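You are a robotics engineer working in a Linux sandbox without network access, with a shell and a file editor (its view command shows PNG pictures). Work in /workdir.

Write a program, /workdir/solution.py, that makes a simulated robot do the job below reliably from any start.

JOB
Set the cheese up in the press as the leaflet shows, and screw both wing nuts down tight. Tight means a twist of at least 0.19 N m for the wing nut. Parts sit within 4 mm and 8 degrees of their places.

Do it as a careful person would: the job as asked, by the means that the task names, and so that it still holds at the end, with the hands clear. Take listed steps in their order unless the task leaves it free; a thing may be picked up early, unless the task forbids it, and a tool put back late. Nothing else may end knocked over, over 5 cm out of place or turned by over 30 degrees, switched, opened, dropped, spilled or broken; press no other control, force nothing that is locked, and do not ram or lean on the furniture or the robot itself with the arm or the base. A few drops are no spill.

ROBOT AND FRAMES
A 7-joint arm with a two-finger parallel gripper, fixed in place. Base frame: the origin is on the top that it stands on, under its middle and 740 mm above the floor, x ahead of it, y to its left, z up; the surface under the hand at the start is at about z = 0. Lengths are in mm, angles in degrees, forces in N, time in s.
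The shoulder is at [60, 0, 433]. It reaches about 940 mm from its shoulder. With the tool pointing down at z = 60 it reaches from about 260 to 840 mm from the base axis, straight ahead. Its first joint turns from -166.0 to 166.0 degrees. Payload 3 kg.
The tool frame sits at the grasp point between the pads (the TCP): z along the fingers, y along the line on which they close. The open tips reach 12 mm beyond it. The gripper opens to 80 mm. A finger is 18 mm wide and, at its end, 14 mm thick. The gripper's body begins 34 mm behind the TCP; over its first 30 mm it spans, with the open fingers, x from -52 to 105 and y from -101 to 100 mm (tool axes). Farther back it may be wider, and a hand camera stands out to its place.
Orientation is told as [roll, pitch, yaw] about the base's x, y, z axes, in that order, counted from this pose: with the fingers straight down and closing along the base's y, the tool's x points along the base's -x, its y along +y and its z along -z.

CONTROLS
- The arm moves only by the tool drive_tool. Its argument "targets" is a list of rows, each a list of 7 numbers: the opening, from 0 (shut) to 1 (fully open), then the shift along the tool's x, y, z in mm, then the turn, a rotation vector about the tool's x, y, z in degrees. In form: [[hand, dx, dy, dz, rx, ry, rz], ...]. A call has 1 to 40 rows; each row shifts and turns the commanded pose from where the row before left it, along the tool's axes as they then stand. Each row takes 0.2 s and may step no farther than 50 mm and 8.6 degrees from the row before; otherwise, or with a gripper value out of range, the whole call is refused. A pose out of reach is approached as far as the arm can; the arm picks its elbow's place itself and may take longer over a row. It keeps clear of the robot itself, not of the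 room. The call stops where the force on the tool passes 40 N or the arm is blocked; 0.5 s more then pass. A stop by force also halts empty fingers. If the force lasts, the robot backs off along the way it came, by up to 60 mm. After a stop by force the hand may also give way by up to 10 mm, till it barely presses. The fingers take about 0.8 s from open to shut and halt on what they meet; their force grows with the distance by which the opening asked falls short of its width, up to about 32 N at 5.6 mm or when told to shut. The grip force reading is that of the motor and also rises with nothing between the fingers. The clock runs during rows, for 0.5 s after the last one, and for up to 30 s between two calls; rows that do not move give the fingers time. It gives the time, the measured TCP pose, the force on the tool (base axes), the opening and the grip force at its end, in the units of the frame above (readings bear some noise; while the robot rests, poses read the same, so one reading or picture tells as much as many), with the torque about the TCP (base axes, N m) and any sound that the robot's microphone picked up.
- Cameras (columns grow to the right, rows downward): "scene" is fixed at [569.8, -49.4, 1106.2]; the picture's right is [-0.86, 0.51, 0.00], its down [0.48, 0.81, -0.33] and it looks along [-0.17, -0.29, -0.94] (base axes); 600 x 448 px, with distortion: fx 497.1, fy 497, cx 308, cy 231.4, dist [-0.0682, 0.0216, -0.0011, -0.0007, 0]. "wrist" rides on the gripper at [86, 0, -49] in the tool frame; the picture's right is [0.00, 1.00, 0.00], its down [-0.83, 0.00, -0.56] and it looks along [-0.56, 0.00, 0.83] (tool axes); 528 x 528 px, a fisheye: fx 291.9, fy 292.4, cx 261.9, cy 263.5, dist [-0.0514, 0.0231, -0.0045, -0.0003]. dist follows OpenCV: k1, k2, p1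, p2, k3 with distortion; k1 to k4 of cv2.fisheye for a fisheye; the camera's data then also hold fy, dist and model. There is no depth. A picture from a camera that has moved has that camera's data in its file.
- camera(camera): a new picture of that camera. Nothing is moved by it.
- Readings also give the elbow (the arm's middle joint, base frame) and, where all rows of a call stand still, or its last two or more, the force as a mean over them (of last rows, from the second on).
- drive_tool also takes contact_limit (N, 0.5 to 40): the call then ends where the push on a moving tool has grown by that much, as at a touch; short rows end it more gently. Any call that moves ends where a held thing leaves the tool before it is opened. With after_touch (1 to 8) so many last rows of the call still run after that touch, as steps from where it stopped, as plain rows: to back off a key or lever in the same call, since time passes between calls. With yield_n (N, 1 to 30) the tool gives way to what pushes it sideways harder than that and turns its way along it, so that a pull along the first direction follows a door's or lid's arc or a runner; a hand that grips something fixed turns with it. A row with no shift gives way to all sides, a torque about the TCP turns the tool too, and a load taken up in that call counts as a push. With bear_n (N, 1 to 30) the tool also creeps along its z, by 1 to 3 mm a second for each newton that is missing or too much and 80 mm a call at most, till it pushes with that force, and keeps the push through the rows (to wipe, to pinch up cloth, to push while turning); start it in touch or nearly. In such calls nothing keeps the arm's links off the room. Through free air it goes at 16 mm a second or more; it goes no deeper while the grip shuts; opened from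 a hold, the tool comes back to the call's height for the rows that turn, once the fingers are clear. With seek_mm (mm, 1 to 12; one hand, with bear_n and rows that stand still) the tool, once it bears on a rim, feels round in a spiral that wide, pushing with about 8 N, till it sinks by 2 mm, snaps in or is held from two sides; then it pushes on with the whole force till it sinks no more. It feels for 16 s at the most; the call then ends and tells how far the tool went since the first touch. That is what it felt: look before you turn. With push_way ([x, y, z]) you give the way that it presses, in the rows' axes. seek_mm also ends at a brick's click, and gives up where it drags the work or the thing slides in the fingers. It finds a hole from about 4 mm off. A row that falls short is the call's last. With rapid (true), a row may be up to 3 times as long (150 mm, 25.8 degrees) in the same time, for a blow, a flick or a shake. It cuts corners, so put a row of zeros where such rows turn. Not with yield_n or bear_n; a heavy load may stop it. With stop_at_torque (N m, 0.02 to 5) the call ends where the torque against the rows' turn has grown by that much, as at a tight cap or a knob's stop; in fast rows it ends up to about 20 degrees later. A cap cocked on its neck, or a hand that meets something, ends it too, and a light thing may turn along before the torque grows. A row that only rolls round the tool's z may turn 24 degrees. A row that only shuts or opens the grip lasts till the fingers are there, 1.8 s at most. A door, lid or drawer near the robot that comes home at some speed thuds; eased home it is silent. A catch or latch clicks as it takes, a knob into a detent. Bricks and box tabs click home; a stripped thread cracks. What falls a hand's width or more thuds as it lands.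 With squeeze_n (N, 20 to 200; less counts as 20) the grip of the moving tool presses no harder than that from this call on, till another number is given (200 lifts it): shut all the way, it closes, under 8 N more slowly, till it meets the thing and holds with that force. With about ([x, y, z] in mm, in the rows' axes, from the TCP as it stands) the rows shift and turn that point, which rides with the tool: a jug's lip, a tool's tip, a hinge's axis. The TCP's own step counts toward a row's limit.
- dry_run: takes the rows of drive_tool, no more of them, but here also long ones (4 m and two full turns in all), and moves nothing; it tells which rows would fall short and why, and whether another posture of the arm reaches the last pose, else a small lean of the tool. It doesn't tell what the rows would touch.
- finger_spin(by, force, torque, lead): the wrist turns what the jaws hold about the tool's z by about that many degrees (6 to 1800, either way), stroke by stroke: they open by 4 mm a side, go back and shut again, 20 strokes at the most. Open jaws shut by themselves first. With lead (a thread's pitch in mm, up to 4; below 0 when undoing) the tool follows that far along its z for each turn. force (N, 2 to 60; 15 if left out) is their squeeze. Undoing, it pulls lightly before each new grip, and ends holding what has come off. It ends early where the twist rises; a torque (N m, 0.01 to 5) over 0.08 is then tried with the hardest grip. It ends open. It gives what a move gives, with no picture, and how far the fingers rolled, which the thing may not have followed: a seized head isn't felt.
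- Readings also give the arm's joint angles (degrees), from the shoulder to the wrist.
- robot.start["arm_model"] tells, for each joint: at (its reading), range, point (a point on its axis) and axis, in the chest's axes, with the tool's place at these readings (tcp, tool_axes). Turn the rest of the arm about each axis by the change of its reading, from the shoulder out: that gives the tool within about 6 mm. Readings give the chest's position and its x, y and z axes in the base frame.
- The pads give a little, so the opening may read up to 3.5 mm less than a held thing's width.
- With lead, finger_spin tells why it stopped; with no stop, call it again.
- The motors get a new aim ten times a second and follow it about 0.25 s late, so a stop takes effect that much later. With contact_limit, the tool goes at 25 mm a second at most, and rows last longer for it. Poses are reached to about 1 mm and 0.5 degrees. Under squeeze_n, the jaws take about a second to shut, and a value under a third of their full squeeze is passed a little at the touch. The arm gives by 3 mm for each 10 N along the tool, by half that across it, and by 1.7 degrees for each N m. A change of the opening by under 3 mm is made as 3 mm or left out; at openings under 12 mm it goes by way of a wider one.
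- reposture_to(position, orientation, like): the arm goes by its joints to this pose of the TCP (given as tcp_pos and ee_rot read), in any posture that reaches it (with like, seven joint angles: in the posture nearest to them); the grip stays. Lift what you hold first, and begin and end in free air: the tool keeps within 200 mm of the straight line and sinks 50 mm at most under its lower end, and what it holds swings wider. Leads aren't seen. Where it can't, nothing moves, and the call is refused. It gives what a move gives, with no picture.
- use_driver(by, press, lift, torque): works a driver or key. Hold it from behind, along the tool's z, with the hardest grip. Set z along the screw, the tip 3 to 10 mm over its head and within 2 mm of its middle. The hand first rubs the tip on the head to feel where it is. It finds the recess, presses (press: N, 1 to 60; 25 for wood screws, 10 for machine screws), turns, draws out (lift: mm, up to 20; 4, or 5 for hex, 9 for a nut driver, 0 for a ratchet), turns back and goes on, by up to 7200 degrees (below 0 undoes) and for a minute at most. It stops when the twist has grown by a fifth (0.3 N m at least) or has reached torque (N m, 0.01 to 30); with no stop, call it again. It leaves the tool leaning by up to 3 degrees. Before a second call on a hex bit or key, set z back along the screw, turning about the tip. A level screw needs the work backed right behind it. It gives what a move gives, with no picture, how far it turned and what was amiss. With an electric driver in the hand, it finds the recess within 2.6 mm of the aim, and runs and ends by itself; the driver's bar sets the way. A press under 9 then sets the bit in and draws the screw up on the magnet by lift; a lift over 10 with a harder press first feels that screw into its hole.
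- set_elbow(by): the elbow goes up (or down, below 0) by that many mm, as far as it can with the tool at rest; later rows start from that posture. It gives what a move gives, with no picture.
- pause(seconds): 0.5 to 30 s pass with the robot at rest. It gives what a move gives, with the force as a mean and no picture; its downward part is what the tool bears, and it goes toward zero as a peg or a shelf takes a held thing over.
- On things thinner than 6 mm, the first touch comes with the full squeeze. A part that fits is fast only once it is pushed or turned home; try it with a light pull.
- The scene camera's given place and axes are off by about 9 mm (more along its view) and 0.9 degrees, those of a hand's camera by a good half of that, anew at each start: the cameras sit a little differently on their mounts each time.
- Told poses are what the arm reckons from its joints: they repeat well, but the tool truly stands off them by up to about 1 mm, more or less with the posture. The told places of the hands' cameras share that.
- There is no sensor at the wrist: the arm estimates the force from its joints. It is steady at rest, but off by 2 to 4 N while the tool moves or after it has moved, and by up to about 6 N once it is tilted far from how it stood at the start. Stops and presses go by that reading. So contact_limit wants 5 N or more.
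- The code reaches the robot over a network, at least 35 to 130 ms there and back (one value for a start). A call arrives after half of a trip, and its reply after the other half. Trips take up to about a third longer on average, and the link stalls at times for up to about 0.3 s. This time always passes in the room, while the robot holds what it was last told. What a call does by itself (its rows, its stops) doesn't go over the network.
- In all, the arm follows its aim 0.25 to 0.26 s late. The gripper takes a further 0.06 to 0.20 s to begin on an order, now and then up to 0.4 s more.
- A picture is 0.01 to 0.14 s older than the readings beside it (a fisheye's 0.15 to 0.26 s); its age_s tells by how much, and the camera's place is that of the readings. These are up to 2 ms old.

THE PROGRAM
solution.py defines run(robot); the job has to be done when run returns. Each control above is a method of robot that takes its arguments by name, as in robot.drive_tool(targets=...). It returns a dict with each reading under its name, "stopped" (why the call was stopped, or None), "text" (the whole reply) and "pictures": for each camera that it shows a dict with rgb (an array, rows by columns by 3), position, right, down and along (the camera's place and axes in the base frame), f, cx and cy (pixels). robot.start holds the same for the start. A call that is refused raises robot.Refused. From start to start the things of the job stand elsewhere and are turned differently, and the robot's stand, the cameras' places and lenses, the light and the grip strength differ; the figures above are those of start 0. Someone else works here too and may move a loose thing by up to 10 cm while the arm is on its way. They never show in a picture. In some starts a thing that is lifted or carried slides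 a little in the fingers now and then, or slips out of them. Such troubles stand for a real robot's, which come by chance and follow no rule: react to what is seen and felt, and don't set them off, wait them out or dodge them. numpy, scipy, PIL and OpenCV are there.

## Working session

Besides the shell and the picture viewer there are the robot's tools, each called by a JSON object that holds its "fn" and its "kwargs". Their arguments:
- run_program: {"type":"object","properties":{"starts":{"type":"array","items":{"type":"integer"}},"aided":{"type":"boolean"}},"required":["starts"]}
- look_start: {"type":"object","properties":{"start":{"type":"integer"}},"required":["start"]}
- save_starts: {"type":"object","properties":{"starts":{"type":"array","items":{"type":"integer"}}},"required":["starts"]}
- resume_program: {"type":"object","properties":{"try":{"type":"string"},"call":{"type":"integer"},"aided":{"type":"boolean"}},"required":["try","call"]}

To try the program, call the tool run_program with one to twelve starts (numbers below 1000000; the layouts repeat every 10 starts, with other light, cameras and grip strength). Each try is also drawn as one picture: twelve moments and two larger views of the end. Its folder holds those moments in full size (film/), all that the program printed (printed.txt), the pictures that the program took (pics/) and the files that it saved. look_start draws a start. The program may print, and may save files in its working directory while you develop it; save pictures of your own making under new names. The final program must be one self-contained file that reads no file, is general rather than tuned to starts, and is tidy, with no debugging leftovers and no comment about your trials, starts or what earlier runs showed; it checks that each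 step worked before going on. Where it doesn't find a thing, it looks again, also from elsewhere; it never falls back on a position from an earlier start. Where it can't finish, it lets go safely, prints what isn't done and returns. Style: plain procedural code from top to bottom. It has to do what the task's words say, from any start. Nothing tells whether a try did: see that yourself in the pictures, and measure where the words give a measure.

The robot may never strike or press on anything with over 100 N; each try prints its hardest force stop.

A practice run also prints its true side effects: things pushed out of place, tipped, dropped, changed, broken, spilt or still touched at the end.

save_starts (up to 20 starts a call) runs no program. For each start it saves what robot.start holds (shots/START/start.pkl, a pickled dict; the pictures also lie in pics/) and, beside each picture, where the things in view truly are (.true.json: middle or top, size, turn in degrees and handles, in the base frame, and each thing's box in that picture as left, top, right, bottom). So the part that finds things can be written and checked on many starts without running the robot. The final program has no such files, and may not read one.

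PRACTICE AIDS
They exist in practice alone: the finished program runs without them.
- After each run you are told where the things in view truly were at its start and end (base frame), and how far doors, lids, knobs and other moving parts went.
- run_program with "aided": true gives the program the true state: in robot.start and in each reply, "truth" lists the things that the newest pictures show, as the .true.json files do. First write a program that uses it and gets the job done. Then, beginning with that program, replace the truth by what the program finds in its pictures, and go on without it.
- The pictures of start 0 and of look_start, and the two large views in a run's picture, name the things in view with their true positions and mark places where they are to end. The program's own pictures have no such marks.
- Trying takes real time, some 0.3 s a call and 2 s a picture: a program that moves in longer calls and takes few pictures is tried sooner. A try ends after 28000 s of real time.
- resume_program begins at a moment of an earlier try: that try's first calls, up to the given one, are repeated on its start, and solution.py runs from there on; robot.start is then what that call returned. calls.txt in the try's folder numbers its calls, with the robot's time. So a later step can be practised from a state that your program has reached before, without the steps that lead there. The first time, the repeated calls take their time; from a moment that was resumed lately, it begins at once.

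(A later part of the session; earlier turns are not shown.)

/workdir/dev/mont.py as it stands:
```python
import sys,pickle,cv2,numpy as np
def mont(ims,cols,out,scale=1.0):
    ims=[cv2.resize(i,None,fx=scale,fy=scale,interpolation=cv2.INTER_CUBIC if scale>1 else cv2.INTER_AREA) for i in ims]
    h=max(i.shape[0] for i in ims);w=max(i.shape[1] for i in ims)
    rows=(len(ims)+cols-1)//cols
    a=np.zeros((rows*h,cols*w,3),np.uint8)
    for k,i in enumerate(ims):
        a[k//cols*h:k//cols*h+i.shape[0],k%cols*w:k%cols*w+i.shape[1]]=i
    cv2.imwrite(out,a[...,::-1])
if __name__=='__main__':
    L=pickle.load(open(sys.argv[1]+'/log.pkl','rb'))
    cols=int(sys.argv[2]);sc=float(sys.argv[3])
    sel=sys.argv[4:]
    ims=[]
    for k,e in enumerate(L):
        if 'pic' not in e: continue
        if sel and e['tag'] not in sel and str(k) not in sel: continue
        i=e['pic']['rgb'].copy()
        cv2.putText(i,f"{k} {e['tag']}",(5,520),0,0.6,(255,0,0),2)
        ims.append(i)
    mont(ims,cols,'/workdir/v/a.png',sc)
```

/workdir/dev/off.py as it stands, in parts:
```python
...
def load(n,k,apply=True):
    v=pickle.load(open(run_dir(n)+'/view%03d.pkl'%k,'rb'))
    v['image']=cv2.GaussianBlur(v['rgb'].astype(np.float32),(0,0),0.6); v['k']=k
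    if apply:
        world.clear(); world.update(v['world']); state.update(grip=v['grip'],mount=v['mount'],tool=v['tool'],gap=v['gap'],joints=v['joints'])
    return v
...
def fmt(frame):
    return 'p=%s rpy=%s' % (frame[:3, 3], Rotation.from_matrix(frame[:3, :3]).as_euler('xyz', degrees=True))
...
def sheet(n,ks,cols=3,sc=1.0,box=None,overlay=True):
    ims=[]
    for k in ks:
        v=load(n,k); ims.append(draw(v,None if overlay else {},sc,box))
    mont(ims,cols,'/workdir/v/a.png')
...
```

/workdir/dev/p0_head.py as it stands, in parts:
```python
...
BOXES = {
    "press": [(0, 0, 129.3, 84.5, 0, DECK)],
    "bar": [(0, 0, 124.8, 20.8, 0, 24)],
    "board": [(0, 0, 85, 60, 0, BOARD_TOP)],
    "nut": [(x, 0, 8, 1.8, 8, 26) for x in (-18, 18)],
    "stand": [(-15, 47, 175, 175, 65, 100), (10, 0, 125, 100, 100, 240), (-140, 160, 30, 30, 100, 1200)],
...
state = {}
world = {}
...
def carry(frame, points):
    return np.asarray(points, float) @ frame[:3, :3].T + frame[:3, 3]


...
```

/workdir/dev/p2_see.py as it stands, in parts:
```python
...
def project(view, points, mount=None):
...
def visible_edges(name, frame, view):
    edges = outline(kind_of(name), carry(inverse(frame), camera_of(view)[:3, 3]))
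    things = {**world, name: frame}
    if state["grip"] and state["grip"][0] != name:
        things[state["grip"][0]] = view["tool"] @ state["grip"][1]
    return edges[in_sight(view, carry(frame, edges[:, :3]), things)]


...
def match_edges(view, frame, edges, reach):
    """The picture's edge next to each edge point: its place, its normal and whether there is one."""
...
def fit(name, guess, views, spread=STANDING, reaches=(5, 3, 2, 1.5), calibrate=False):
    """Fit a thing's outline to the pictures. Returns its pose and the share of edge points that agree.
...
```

```bash
cd /workdir/dev; python3 -c "
from off import *
sheet(6,[8,11,12,13,14,7],3,1.1)"
```

```text
(no output)
```

View /workdir/v/a.png

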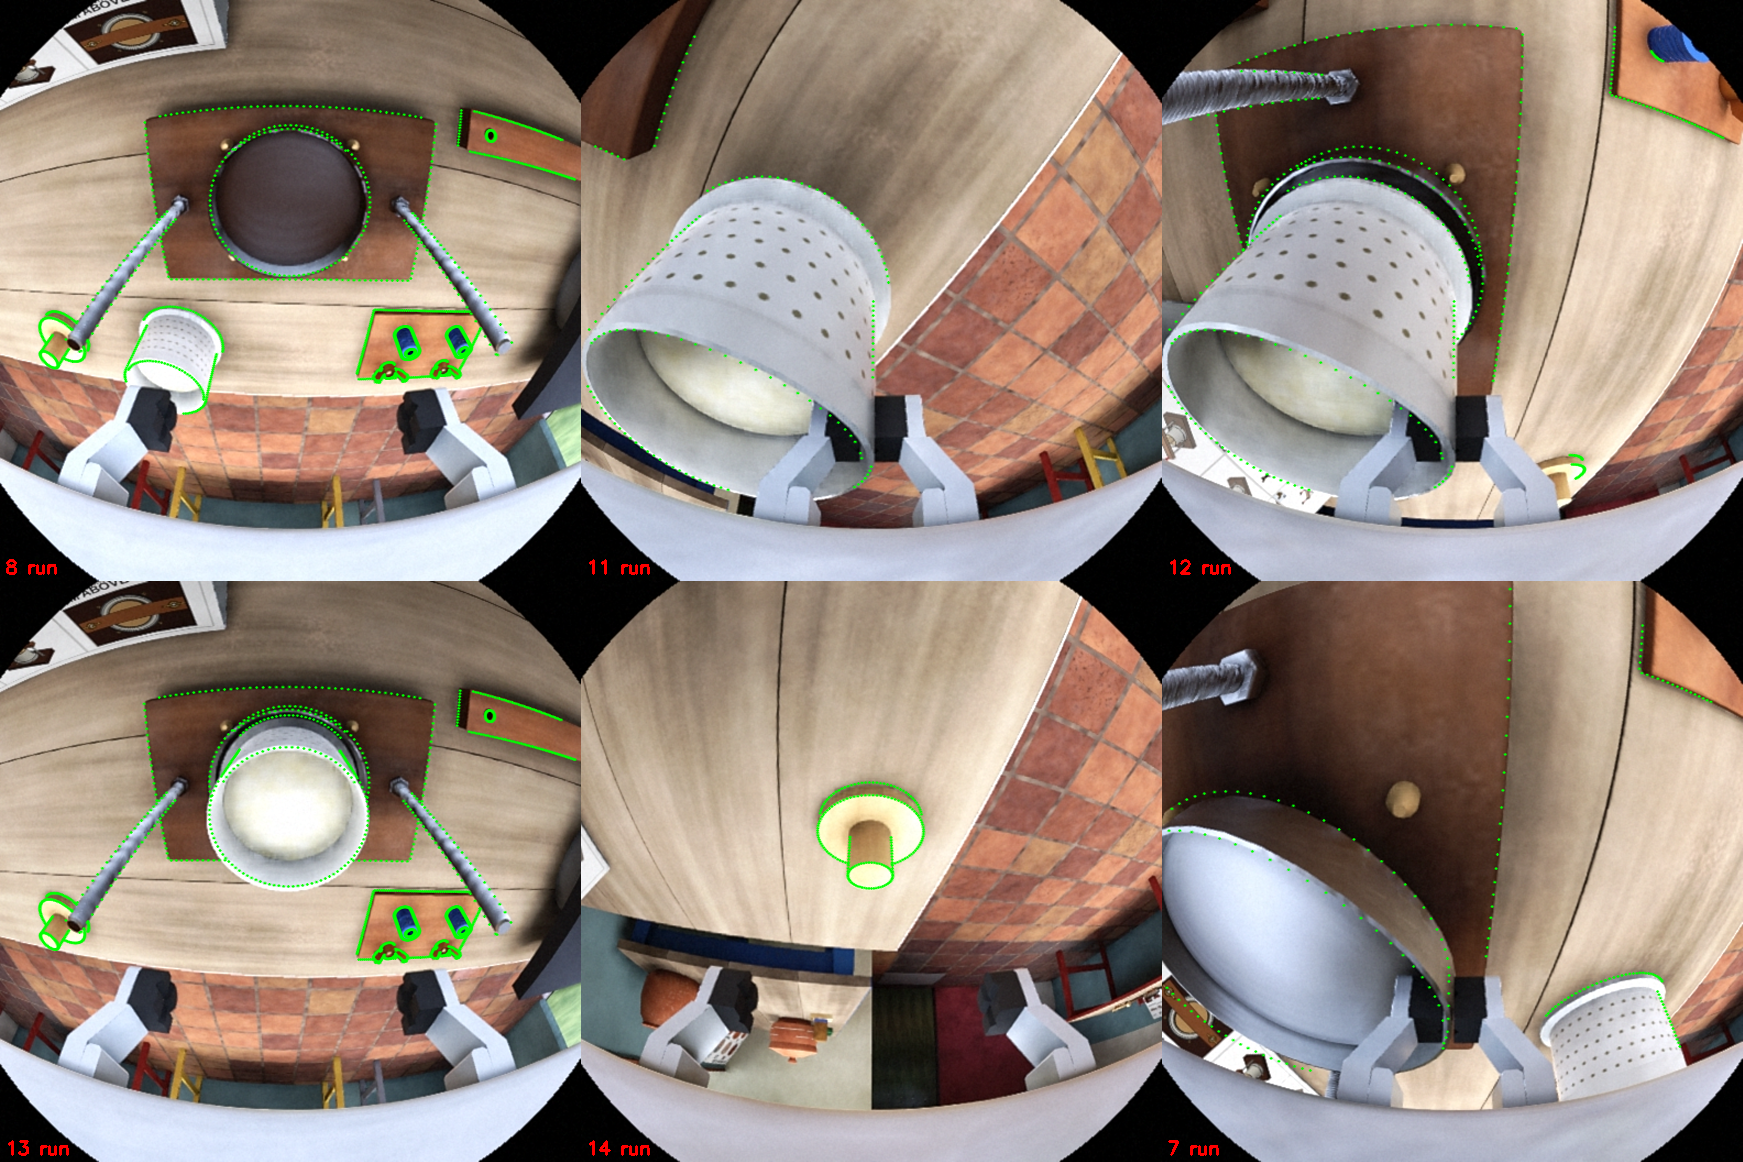

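```bash
cd /workdir/dev; cat > g3.py <<'EOF'
from off import *
import off
V=[load(6,k) for k in range(4)]
extra=[load(6,k) for k in (4,9,14)]
load(6,3)
W0=dict(world)
for deck,a,b in ((30,129.3,84.5),(31,129.3,84.5),(32,129.3,84.5),(32,129.0,84.3),(32,130,85),(31,129.6,84.7)):
    BOXES['press']=[(0,0,a,b,0,deck)]
    state['mount']=np.eye(4); world.clear(); world.update(W0)
    P,s=fit('press',W0['press'],V,reaches=(12,8,5,3,2,1.5,1.5),calibrate=True)
    print(deck,a,b,fmt(P),round(s,3),fmt(state['mount']))
    world['press']=P
    for v in V:
        e=visible_edges('press',P,v); sp,n,f=match_edges(v,P,e,3)
        r=((project(v,carry(P,e[:,:3]))-sp)*n).sum(1)
        top=f&(e[:,2]>219); base=f&(e[:,2]<33)&(e[:,2]>1); bot=f&(e[:,2]<1); fl=f&(e[:,2]>40)&(e[:,2]<219)
        print('    top %.2f (%d) base %.2f bottom %.2f flank|%.2f|'%(np.median(r[top]),top.sum(),np.median(r[base]),np.median(r[bot]) if bot.any() else 0,np.median(abs(r[fl]))))
    for n,vs in (('mould',[extra[1]]+V),('spring 1',V),('spring 2',V),('bar',V),('follower',[extra[2],extra[0]]),('pan',[extra[0]]+V)):
        f,s=fit(n,W0[n],vs,(3,3,3,0,0,2),reaches=(3,2,1.5)); print('      ',n,f[:3,3]-W0[n][:3,3],round(s,2),end='')
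    print()
EOF
python3 g3.py 2>&1 | grep -v Warn | grep -v 'return _\|ret = '
```

```text
30 129.3 84.5 p=[541.85 -78.2    0.  ] rpy=[   0.      0.   -177.78] 0.891 p=[ 1.39 -2.25 -2.77] rpy=[ 0.09 -0.3  -0.45]
    top 0.59 (8) base -0.20 bottom 0.00 flank|0.24|
    top 2.07 (4) base 0.02 bottom 0.00 flank|0.30|
    top 0.27 (8) base 0.05 bottom 0.00 flank|0.26|
    top 0.65 (3) base 0.05 bottom 0.00 flank|0.26|
       mould [ 0.14 -0.39  2.14] 0.66       spring 1 [ 0.8  -0.17  0.31] 1.0       spring 2 [-0.44  1.02 -1.46] 0.97       bar [ 1.55 -0.63 -0.28] 0.94       follower [ 0.31 -0.39 -1.08] 0.62       pan [ 1.01  0.3  -0.15] 0.76
31 129.3 84.5 p=[541.84 -78.2    0.  ] rpy=[   0.      0.   -177.83] 0.896 p=[ 1.37 -1.78 -3.52] rpy=[ 0.07 -0.32 -0.42]
    top 0.09 (8) base -0.17 bottom 0.00 flank|0.25|
    top 1.22 (4) base 0.03 bottom 0.00 flank|0.30|
    top 0.09 (8) base 0.09 bottom 0.00 flank|0.21|
    top -0.09 (3) base 0.06 bottom 0.00 flank|0.26|
       mould [ 0.17 -0.45  3.09] 0.65       spring 1 [ 0.97 -0.14  1.35] 1.0       spring 2 [-0.    0.83 -0.27] 0.97       bar [ 1.55 -0.43  0.75] 0.94       follower [ 0.24 -0.48 -0.39] 0.65       pan [0.92 0.16 0.91] 0.76
32 129.3 84.5 p=[541.84 -78.19   0.  ] rpy=[   0.      0.   -177.82] 0.892 p=[ 1.4  -1.31 -4.31] rpy=[ 0.06 -0.32 -0.44]
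    top -0.18 (8) base -0.16 bottom 0.00 flank|0.26|
    top 2.04 (4) base 0.04 bottom 0.00 flank|0.29|
    top -0.62 (8) base 0.11 bottom 0.00 flank|0.26|
    top -0.27 (3) base 0.09 bottom 0.00 flank|0.26|
       mould [ 0.11 -0.44  4.04] 0.65       spring 1 [ 0.96 -0.22  2.39] 1.0       spring 2 [-0.05  0.78  0.69] 0.97       bar [ 1.65 -0.49  1.79] 0.94       follower [-0.   -0.49  0.48] 0.66       pan [0.91 0.25 1.82] 0.74
32 129.0 84.3 p=[541.84 -78.2    0.  ] rpy=[   0.      0.   -177.88] 0.887 p=[ 1.49 -1.64 -3.74] rpy=[ 0.05 -0.37 -0.4 ]
    top -0.08 (8) base -0.18 bottom 0.00 flank|0.29|
    top 2.10 (4) base 0.00 bottom 0.00 flank|0.30|
    top -0.15 (8) base 0.09 bottom 0.00 flank|0.25|
    top -0.12 (3) base 0.08 bottom 0.00 flank|0.30|
       mould [ 0.35 -0.52  3.19] 0.64       spring 1 [ 1.34 -0.26  2.13] 0.98       spring 2 [0.47 0.79 0.47] 0.97       bar [ 1.73 -0.07  1.42] 0.94       follower [ 0.46 -0.59 -0.25] 0.65       pan [ 0.66 -0.1   1.61] 0.77
32 130 85 p=[541.83 -78.18   0.  ] rpy=[   0.      0.   -177.76] 0.889 p=[ 1.06 -0.23 -5.76] rpy=[ 0.13 -0.2  -0.45]
    top -1.47 (7) base -0.16 bottom 0.00 flank|0.22|
    top 0.67 (4) base 0.11 bottom 0.00 flank|0.24|
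    top 0.19 (7) base 0.14 bottom 0.00 flank|0.25|
    top -0.83 (3) base 0.04 bottom 0.00 flank|0.24|
       mould [-0.4  -0.39  6.36] 0.67       spring 1 [0.24 0.13 2.94] 1.0       spring 2 [-1.12  1.17  1.17] 0.98       bar [ 1.05 -1.15  2.37] 0.94       follower [-1.11 -0.43  2.46] 0.62       pan [1.77 0.61 2.19] 0.74
31 129.6 84.7 p=[541.83 -78.19   0.  ] rpy=[   0.      0.   -177.82] 0.898 p=[ 1.24 -1.44 -4.06] rpy=[ 0.08 -0.28 -0.42]
    top -0.26 (8) base -0.16 bottom 0.00 flank|0.27|
    top 2.05 (4) base 0.07 bottom 0.00 flank|0.27|
    top -0.30 (8) base 0.11 bottom 0.00 flank|0.23|
    top -0.20 (3) base 0.06 bottom 0.00 flank|0.26|
       mould [-0.01 -0.44  3.9 ] 0.64       spring 1 [ 0.74 -0.02  1.62] 1.0       spring 2 [-0.36  0.97 -0.03] 0.97       bar [ 1.38 -0.65  1.05] 0.94       follower [-0.25 -0.49  0.4 ] 0.67       pan [1.42 0.34 0.68] 0.75
```

```bash
cd /workdir/dev; ls -la; cat mk.sh; cat p0_head.py; cat p1_arm.py
```

```text
total 108
drwxr-xr-x 2 agent agent  4096 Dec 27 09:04 .
drwxr-xr-x 9 agent agent  4096 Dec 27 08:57 ..
-rw-r--r-- 1 agent agent  1849 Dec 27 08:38 base.py
-rw-r--r-- 1 agent agent   248 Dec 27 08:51 cal9.npy
-rw-r--r-- 1 agent agent  1556 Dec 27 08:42 cam.py
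-rw-r--r-- 1 agent agent  2320 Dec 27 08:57 devhook.py
-rw-r--r-- 1 agent agent  1301 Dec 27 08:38 e1.py
-rw-r--r-- 1 agent agent  2003 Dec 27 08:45 e2.py
-rw-r--r-- 1 agent agent  3229 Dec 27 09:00 e3.py
-rw-r--r-- 1 agent agent  2800 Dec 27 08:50 fit0.py
-rw-r--r-- 1 agent agent   911 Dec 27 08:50 g1.py
-rw-r--r-- 1 agent agent  3424 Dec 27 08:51 g2.py
-rw-r--r-- 1 agent agent  1177 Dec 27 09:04 g3.py
-rw-r--r-- 1 agent agent  1011 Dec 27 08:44 k2.py
-rw-r--r-- 1 agent agent  1633 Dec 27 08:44 kin.py
-rwxr-xr-x 1 agent agent   116 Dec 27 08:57 mk.sh
-rw-r--r-- 1 agent agent   925 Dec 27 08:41 mont.py
-rw-r--r-- 1 agent agent  2792 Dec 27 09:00 off.py
-rw-r--r-- 1 agent agent  4717 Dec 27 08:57 p0_head.py
-rw-r--r-- 1 agent agent 10226 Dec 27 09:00 p1_arm.py
-rw-r--r-- 1 agent agent  9834 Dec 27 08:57 p2_see.py
-rw-r--r-- 1 agent agent   876 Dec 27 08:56 t1.py
#!/bin/bash
cd /workdir/dev; cat p[0-9]_*.py devhook.py "$@" > ../solution.py; python3 -m py_compile ../solution.py
"""Set the cheese up in the press and screw both wing nuts down.

The leaflet's order: whey pan between the pins, mould in the pan, follower on
the curd, bar over both rods, a spring on each rod, a wing nut on each rod.
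Lengths are in mm, angles in degrees; poses are 4 x 4 matrices in the base frame.
"""
import itertools

import cv2
import numpy as np
from scipy.optimize import least_squares
from scipy.spatial.transform import Rotation

# ---------------------------------------------------------------- the things

DECK = 30.0
ROD_X = 100.0
ROD_TOP = 220.0
BOARD_TOP = 10.0
PAN_FLOOR = 1.5
CURD_TOP = 50.0

# A tube is (x, y, inner radius, outer radius, bottom, top); a box is (x, y,
# half length, half width, bottom, top). A thing's origin is under its middle.
TUBES = {
    "press": [(x, 0, 0, 5, DECK, ROD_TOP) for x in (-ROD_X, ROD_X)]
    + [(x, y, 0, 3.8, DECK, 42) for x in (-52.9, 52.9) for y in (-52.9, 52.9)],
    "pan": [(0, 0, 66.5, 68, 0, 20), (0, 0, 0, 66.5, 0, PAN_FLOOR)],
    "mould": [(0, 0, 49.5, 52.5, 0, 85), (0, 0, 0, 60, 0, 4), (0, 0, 0, 49.5, 0, CURD_TOP)],
    "follower": [(0, 0, 0, 47, 0, 16), (0, 0, 0, 18, 16, 60)],
    "spring": [(0, 0, 6.4, 12, 0, 36)],
    "nut": [(0, 0, 5, 9.5, 0, 14)],
}
BOXES = {
    "press": [(0, 0, 129.3, 84.5, 0, DECK)],
    "bar": [(0, 0, 124.8, 20.8, 0, 24)],
    "board": [(0, 0, 85, 60, 0, BOARD_TOP)],
    "nut": [(x, 0, 8, 1.8, 8, 26) for x in (-18, 18)],
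    "stand": [(-15, 47, 175, 175, 65, 100), (10, 0, 125, 100, 100, 240), (-140, 160, 30, 30, 100, 1200)],
    "leaflet": [(0, 24 * i - 84, 210, 12, 0, 33 * (i + 1)) for i in range(8)],
}

state = {}
world = {}


class Trouble(Exception):
    """A step did not go as it should."""


# ---------------------------------------------------------------- geometry

def pose(xyz=(0, 0, 0), yaw=0.0, pitch=0.0, roll=0.0):
    frame = np.eye(4)
    frame[:3, :3] = Rotation.from_euler("xyz", [roll, pitch, yaw], degrees=True).as_matrix()
    frame[:3, 3] = xyz
    return frame


DOWN = np.diag([-1.0, 1.0, -1.0, 1.0])
inverse = np.linalg.inv


def hand_pose(xyz, yaw, lean=0.0):
    """Fingers down, the camera behind as seen along yaw; lean tips the fingers forward."""
    return pose(xyz, yaw, -lean) @ DOWN


def shifted(frame, by):
    return pose(by) @ frame


def raised(frame, by):
    return shifted(frame, (0, 0, by))


def carry(frame, points):
    return np.asarray(points, float) @ frame[:3, :3].T + frame[:3, 3]


def heading(vector):
    return np.degrees(np.arctan2(vector[1], vector[0]))


def unit(angle):
    angle = np.radians(angle)
    return np.stack([np.cos(angle), np.sin(angle), 0 * angle], -1)


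def wrap(angle, period=360.0):
    return (angle + period / 2) % period - period / 2


def tilt_of(frame):
    return np.degrees(np.arccos(min(1.0, abs(frame[2, 2]))))


def turn_between(a, b):
    return np.degrees(Rotation.from_matrix(a[:3, :3].T @ b[:3, :3]).as_rotvec())


def kind_of(name):
    return name.split()[0]


def distance_to(kind, points):
    """Signed distance of points, given in a thing's own frame, from that thing."""
    best = np.full(points.shape[:-1], np.inf)
    x, y, z = np.moveaxis(points, -1, 0)
    gaps = [[abs(x - cx) - a, abs(y - cy) - b, np.maximum(z0 - z, z - z1)]
            for cx, cy, a, b, z0, z1 in BOXES.get(kind, [])]
    for cx, cy, inner, outer, z0, z1 in TUBES.get(kind, []):
        r = np.hypot(x - cx, y - cy)
        gaps.append([np.maximum(r - outer, inner - r if inner else -outer), np.maximum(z0 - z, z - z1)])
    for gap in map(np.array, gaps):
        best = np.minimum(best, np.linalg.norm(np.maximum(gap, 0), axis=0) + np.minimum(gap.max(0), 0))
    return best


def segment(a, b, spacing):
    """Points along a straight edge, each followed by the edge's direction."""
    a, b = np.array(a, float), np.array(b, float)
    length = np.linalg.norm(b - a)
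    count = max(2, int(length / spacing))
    steps = (np.arange(count)[:, None] + 0.5) / count
    return np.c_[a + steps * (b - a), np.tile((b - a) / length, (count, 1))]


def ring(x, y, z, radius, spacing):
    count = max(16, int(2 * np.pi * radius / spacing))
    angles = np.arange(count) * 360.0 / count
    return np.c_[[x, y, z] + radius * unit(angles), unit(angles + 90)]


def rectangle(x, y, a, b, z, spacing):
    corners = [(x + a, y + b, z), (x - a, y + b, z), (x - a, y - b, z), (x + a, y - b, z)]
    return np.vstack([segment(corners[i - 1], corners[i], spacing) for i in range(4)])


def hull_points(kind):
    edges = [ring(x, y, z, r, 10) for x, y, _, r, *ends in TUBES.get(kind, []) for z in ends]
    edges += [rectangle(x, y, a, b, z, 10) for x, y, a, b, *ends in BOXES.get(kind, []) for z in ends]
    return np.vstack(edges)[:, :3]


# ---------------------------------------------------------------- the arm

# Balls (x, y, z, radius) that fill the hand, its camera and the last link, in tool axes.
HAND_BALLS = np.array(
    [(0, y, -55, 22) for y in range(-81, 82, 18)]
    + [(0, y, -80, 30) for y in range(-75, 76, 25)]
    + [(-38, 0, -58, 18), (-38, 0, -84, 18), (92, 0, -62, 21), (58, 0, -77, 12), (0, -75, -138, 28)]
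    + [(0, 0, z, 47) for z in (-140, -180, -220, -255)], float)
# Balls of the wrist and forearm: (back along the forearm, along joint 6's axis, radius).
ARM_BALLS = np.array([(0, 0, 50), (0, 55, 52), (60, 80, 42), (120, 85, 42), (180, 55, 50),
                      (240, 10, 58), (310, 0, 60)], float)
LIMIT_MARGIN = np.array([5, 5, 5, 1.5, 5, 2, 6])


def arm_at(joints):
    """A point and the axis of every joint, and the tool's pose."""
    model = state["arm"]
    turn, shift = np.eye(3), state["chest"]
    points, axes = [], []
    for axis, point, angle in zip(model["axis"], model["point"], np.radians(joints - model["at"])):
        points.append(turn @ point + shift)
        axes.append(turn @ axis)
        step = cv2.Rodrigues(axis * angle)[0]
        shift = shift + turn @ (point - step @ point)
        turn = turn @ step
    tool = np.eye(4)
    tool[:3, :3] = turn @ model["tool_axes"].T
    tool[:3, 3] = turn @ model["tcp"] + shift
    return np.array(points), np.array(axes), tool


def joints_for(target, seed):
    """Joint angles near seed that put the tool at target, or None."""
    low, high = state["arm"]["range"].T + [LIMIT_MARGIN, -LIMIT_MARGIN]
    low[3] = 36.0
    stiffness = np.array([0.002, 0.002, 0.02, 0.002, 0.02, 0.002, 0.002])
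    joints = np.clip(seed, low, high)
    for _ in range(40):
        points, axes, tool = arm_at(joints)
        twist = cv2.Rodrigues(target[:3, :3] @ tool[:3, :3].T)[0].ravel()
        error = np.r_[target[:3, 3] - tool[:3, 3], 200 * twist]
        jacobian = np.radians(np.r_[np.cross(axes, tool[:3, 3] - points).T, 200 * axes.T])
        push = jacobian.T @ error + stiffness ** 2 * (seed - joints)
        normal = jacobian.T @ jacobian + np.diag(stiffness ** 2 + 1e-5 * error @ error)
        step = np.linalg.solve(normal, push)
        free = ~(((joints <= low) & (step < 0)) | ((joints >= high) & (step > 0)))
        step[:] = 0
        step[free] = np.linalg.solve(normal[np.ix_(free, free)], push[free])
        joints = np.clip(joints + step * min(1, 20 / (abs(step).max() + 1e-9)), low, high)
        if abs(step).max() < 0.02:
            break
    return joints if np.linalg.norm(error) < 0.5 else None


def from_shoulder(xyz):
    """Level distance and bearing of a point from the shoulder."""
    offset = np.asarray(xyz)[:2] - state["arm"]["point"][0][:2]
    return np.linalg.norm(offset), heading(offset)


def polar(distance, bearing, z):
    return np.r_[state["arm"]["point"][0][:2], z] + distance * unit(bearing)


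def posture_for(target, folded=False):
    """Joint angles for a pose, elbow up. Folded, the hand hangs inside the wrist: for near things."""
    distance, bearing = from_shoulder(target[:3, 3])
    roll = bearing - heading(target[:3, 1]) + 90
    if folded:
        seed = [bearing + 5, 25, 10, 155, 150, -5, roll - 150]
    else:
        seed = [bearing, 25, 0, np.interp(distance, [300, 800], [160, 70]), 0, 25, roll]
    seed[6] = wrap(seed[6] + 45) - 45
    return joints_for(target, np.array(seed, float))


def clearance(joints, opening=80.0, ignore=(), grip=None):
    """The least distance of the arm, the hand and what it holds from the things around."""
    points, axes, tool = arm_at(joints)
    fingers = [(0, side * (opening / 2 + out), z, 9)
               for side in (-1, 1) for out, z in ((6, 3), (9, -12), (16, -26))]
    balls = np.r_[HAND_BALLS, fingers]
    centres = np.r_[carry(tool, balls[:, :3]),
                    points[5] - ARM_BALLS[:, :1] * axes[4] + ARM_BALLS[:, 1:2] * axes[5]]
    radii = np.r_[balls[:, 3], ARM_BALLS[:, 2]]
    if grip:
        load = carry(tool @ grip[1], hull_points(kind_of(grip[0])))
        centres, radii = np.r_[centres, load], np.r_[radii, np.zeros(len(load))]
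    height = centres[:, 2] - radii
    height[len(HAND_BALLS):len(balls)] = np.inf
    least = height.min()
    for name, frame in world.items():
        if name not in ignore:
            least = min(least, (distance_to(kind_of(name), carry(inverse(frame), centres)) - radii).min())
    return least


def swing_clearance(a, b):
    count = int(abs(b - a).max() / 2.5) + 2
    return min(clearance(q, state["gap"], grip=state["grip"]) for q in np.linspace(a, b, count))


def stops_near(joints):
    """Postures above and beside a given one, from which the way may be clear."""
    tool = arm_at(joints)[2]
    distance, bearing = from_shoulder(tool[:3, 3])
    z = tool[2, 3]
    if abs(joints[4]) > 90:
        stops = [posture_for(hand_pose(polar(225, bearing, 215), bearing + 180), folded=True)]
        for reach, height in ((312, 345), (290, 430)):
            above = hand_pose(polar(reach, bearing, height), bearing - joints[6])
            stops.append(joints_for(above, np.array([bearing, 0, 0, 160, 0, 30, joints[6]])))
        return stops
    reach = np.clip(distance, 312, 760)
    places = [(reach, 0, height) for height in (z + 50, z + 110, 345) if z < height <= 345]
    places.append((np.clip(distance, 290, 700), 0, 430))
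    if state["grip"] and z < 250:
        places += [(reach, side * np.degrees(170 / reach), z + up) for side in (-1, 1) for up in (0, 70)]
    stops = []
    for reach, aside, height in places:
        above = pose(yaw=aside) @ tool
        above[:3, 3] = polar(reach, bearing + aside, height)
        stops.append(joints_for(above, joints + [aside, 0, 0, 0, 0, 0, 0]))
    return stops


def route_to(goal):
    """Postures to swing through, ending with goal, that keep clear of everything known."""
    start = state["joints"]
    at_ends = min(swing_clearance(start, start), swing_clearance(goal, goal)) - 1.5
    if swing_clearance(start, goal) >= min(20, at_ends):
        return [goal]
    stops = [q for q in stops_near(start) + stops_near(goal) if q is not None]
    stops = [start] + [q for q in stops if swing_clearance(q, q) > 10] + [goal]
    places = np.array([arm_at(q)[2][:3, 3] for q in stops])
    cost = (abs(np.array(stops)[:, None] - stops).max(2) + 25 + places[:, 2] * (0.2 if state["grip"] else 0))
    last = len(stops) - 1
    routes = [(0, *via, last) for count in range(4) for via in itertools.permutations(range(1, last), count)]
    routes.sort(key=lambda route: cost[route[:-1], route[1:]].sum())
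    legs = {}
    for margin in (20, 10):
        for route in routes:
            for leg in zip(route, route[1:]):
                if leg not in legs:
                    legs[leg] = swing_clearance(stops[leg[0]], stops[leg[1]])
                if legs[leg] < (min(margin, at_ends) if leg[0] == 0 or leg[1] == last else margin):
                    break
            else:
                return [stops[i] for i in route[1:]]
    raise Trouble("no clear way for the arm")


# ---------------------------------------------------------------- moving

def note(reply):
    roll, pitch, yaw = reply["ee_rot"]
    state.update(tool=pose(reply["tcp_pos"], yaw, pitch, roll) @ DOWN, gap=reply["finger_gap"],
                 joints=np.array(reply["joint angles"], float), force=np.array(reply["contact_force"]),
                 torque=np.array(reply["torque"]))
    return reply


def drive(rows, **options):
    """Run rows of (shift, turn) with the present opening. Returns why it stopped, or None."""
    rows = [[state["opening"] / 80] + [float(v) for v in row] for row in rows]
    for first in range(0, len(rows), 40):
        reply = note(state["robot"].drive_tool(targets=rows[first:first + 40], **options))
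        if reply["stopped"]:
            return reply["stopped"]
    return None


STILL = [0.0] * 6


def rows_to(target, step, start=None):
    start = state["tool"] if start is None else start
    shift, turn = target[:3, 3] - start[:3, 3], turn_between(start, target)
    count = int(max(np.linalg.norm(shift) / step, np.linalg.norm(turn) / min(8.0, step / 2))) + 1
    axes = [start[:3, :3] @ cv2.Rodrigues(np.radians(turn) * i / count)[0] for i in range(count)]
    return [np.r_[shift @ now, turn] / count for now in axes]


def move(target, step=25.0):
    """Go straight to a pose through free air."""
    stopped = drive(rows_to(target, step))
    if stopped or np.linalg.norm(state["tool"][:3, 3] - target[:3, 3]) > 6:
        raise Trouble(f"the hand did not get to its place ({stopped})")


def move_exactly(target, step=25.0):
    move(target, step)
    for _ in range(3):
        if (np.linalg.norm(state["tool"][:3, 3] - target[:3, 3]) < 0.3
                and np.linalg.norm(turn_between(state["tool"], target)) < 0.2):
            break
        drive(rows_to(target, step) + [STILL])


def feel_to(target, step=2.0, limit=7.0):
    """Go slowly toward a pose; True if something was touched on the way."""
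    return bool(drive(rows_to(target, step), contact_limit=limit))


def set_opening(width):
    state["opening"] = float(np.clip(width, 0, 80))
    drive([STILL])


def travel(goal):
    """Swing the arm to the joint angles goal."""
    if goal is None:
        raise Trouble("a place is out of reach")
    for joints in route_to(goal):
        tool = arm_at(joints)[2]
        angles = Rotation.from_matrix((tool @ DOWN)[:3, :3]).as_euler("xyz", degrees=True)
        reply = note(state["robot"].reposture_to(position=tool[:3, 3].tolist(), orientation=angles.tolist(),
                                                 like=joints.tolist()))
        if reply["stopped"]:
            raise Trouble(f"the arm was stopped on its way ({reply['stopped']})")


def begin(robot):
    world.clear()
    world["stand"] = pose()
    state.clear()
    state.update(robot=robot, opening=80.0, grip=None, mount=np.eye(4),
                 arm={key: np.array(value, float) for key, value in robot.start["arm_model"].items()},
                 chest=np.array(robot.start["chest position"], float))
    state["arm"]["axis"] /= np.linalg.norm(state["arm"]["axis"], axis=1)[:, None]
    note(robot.start)
```

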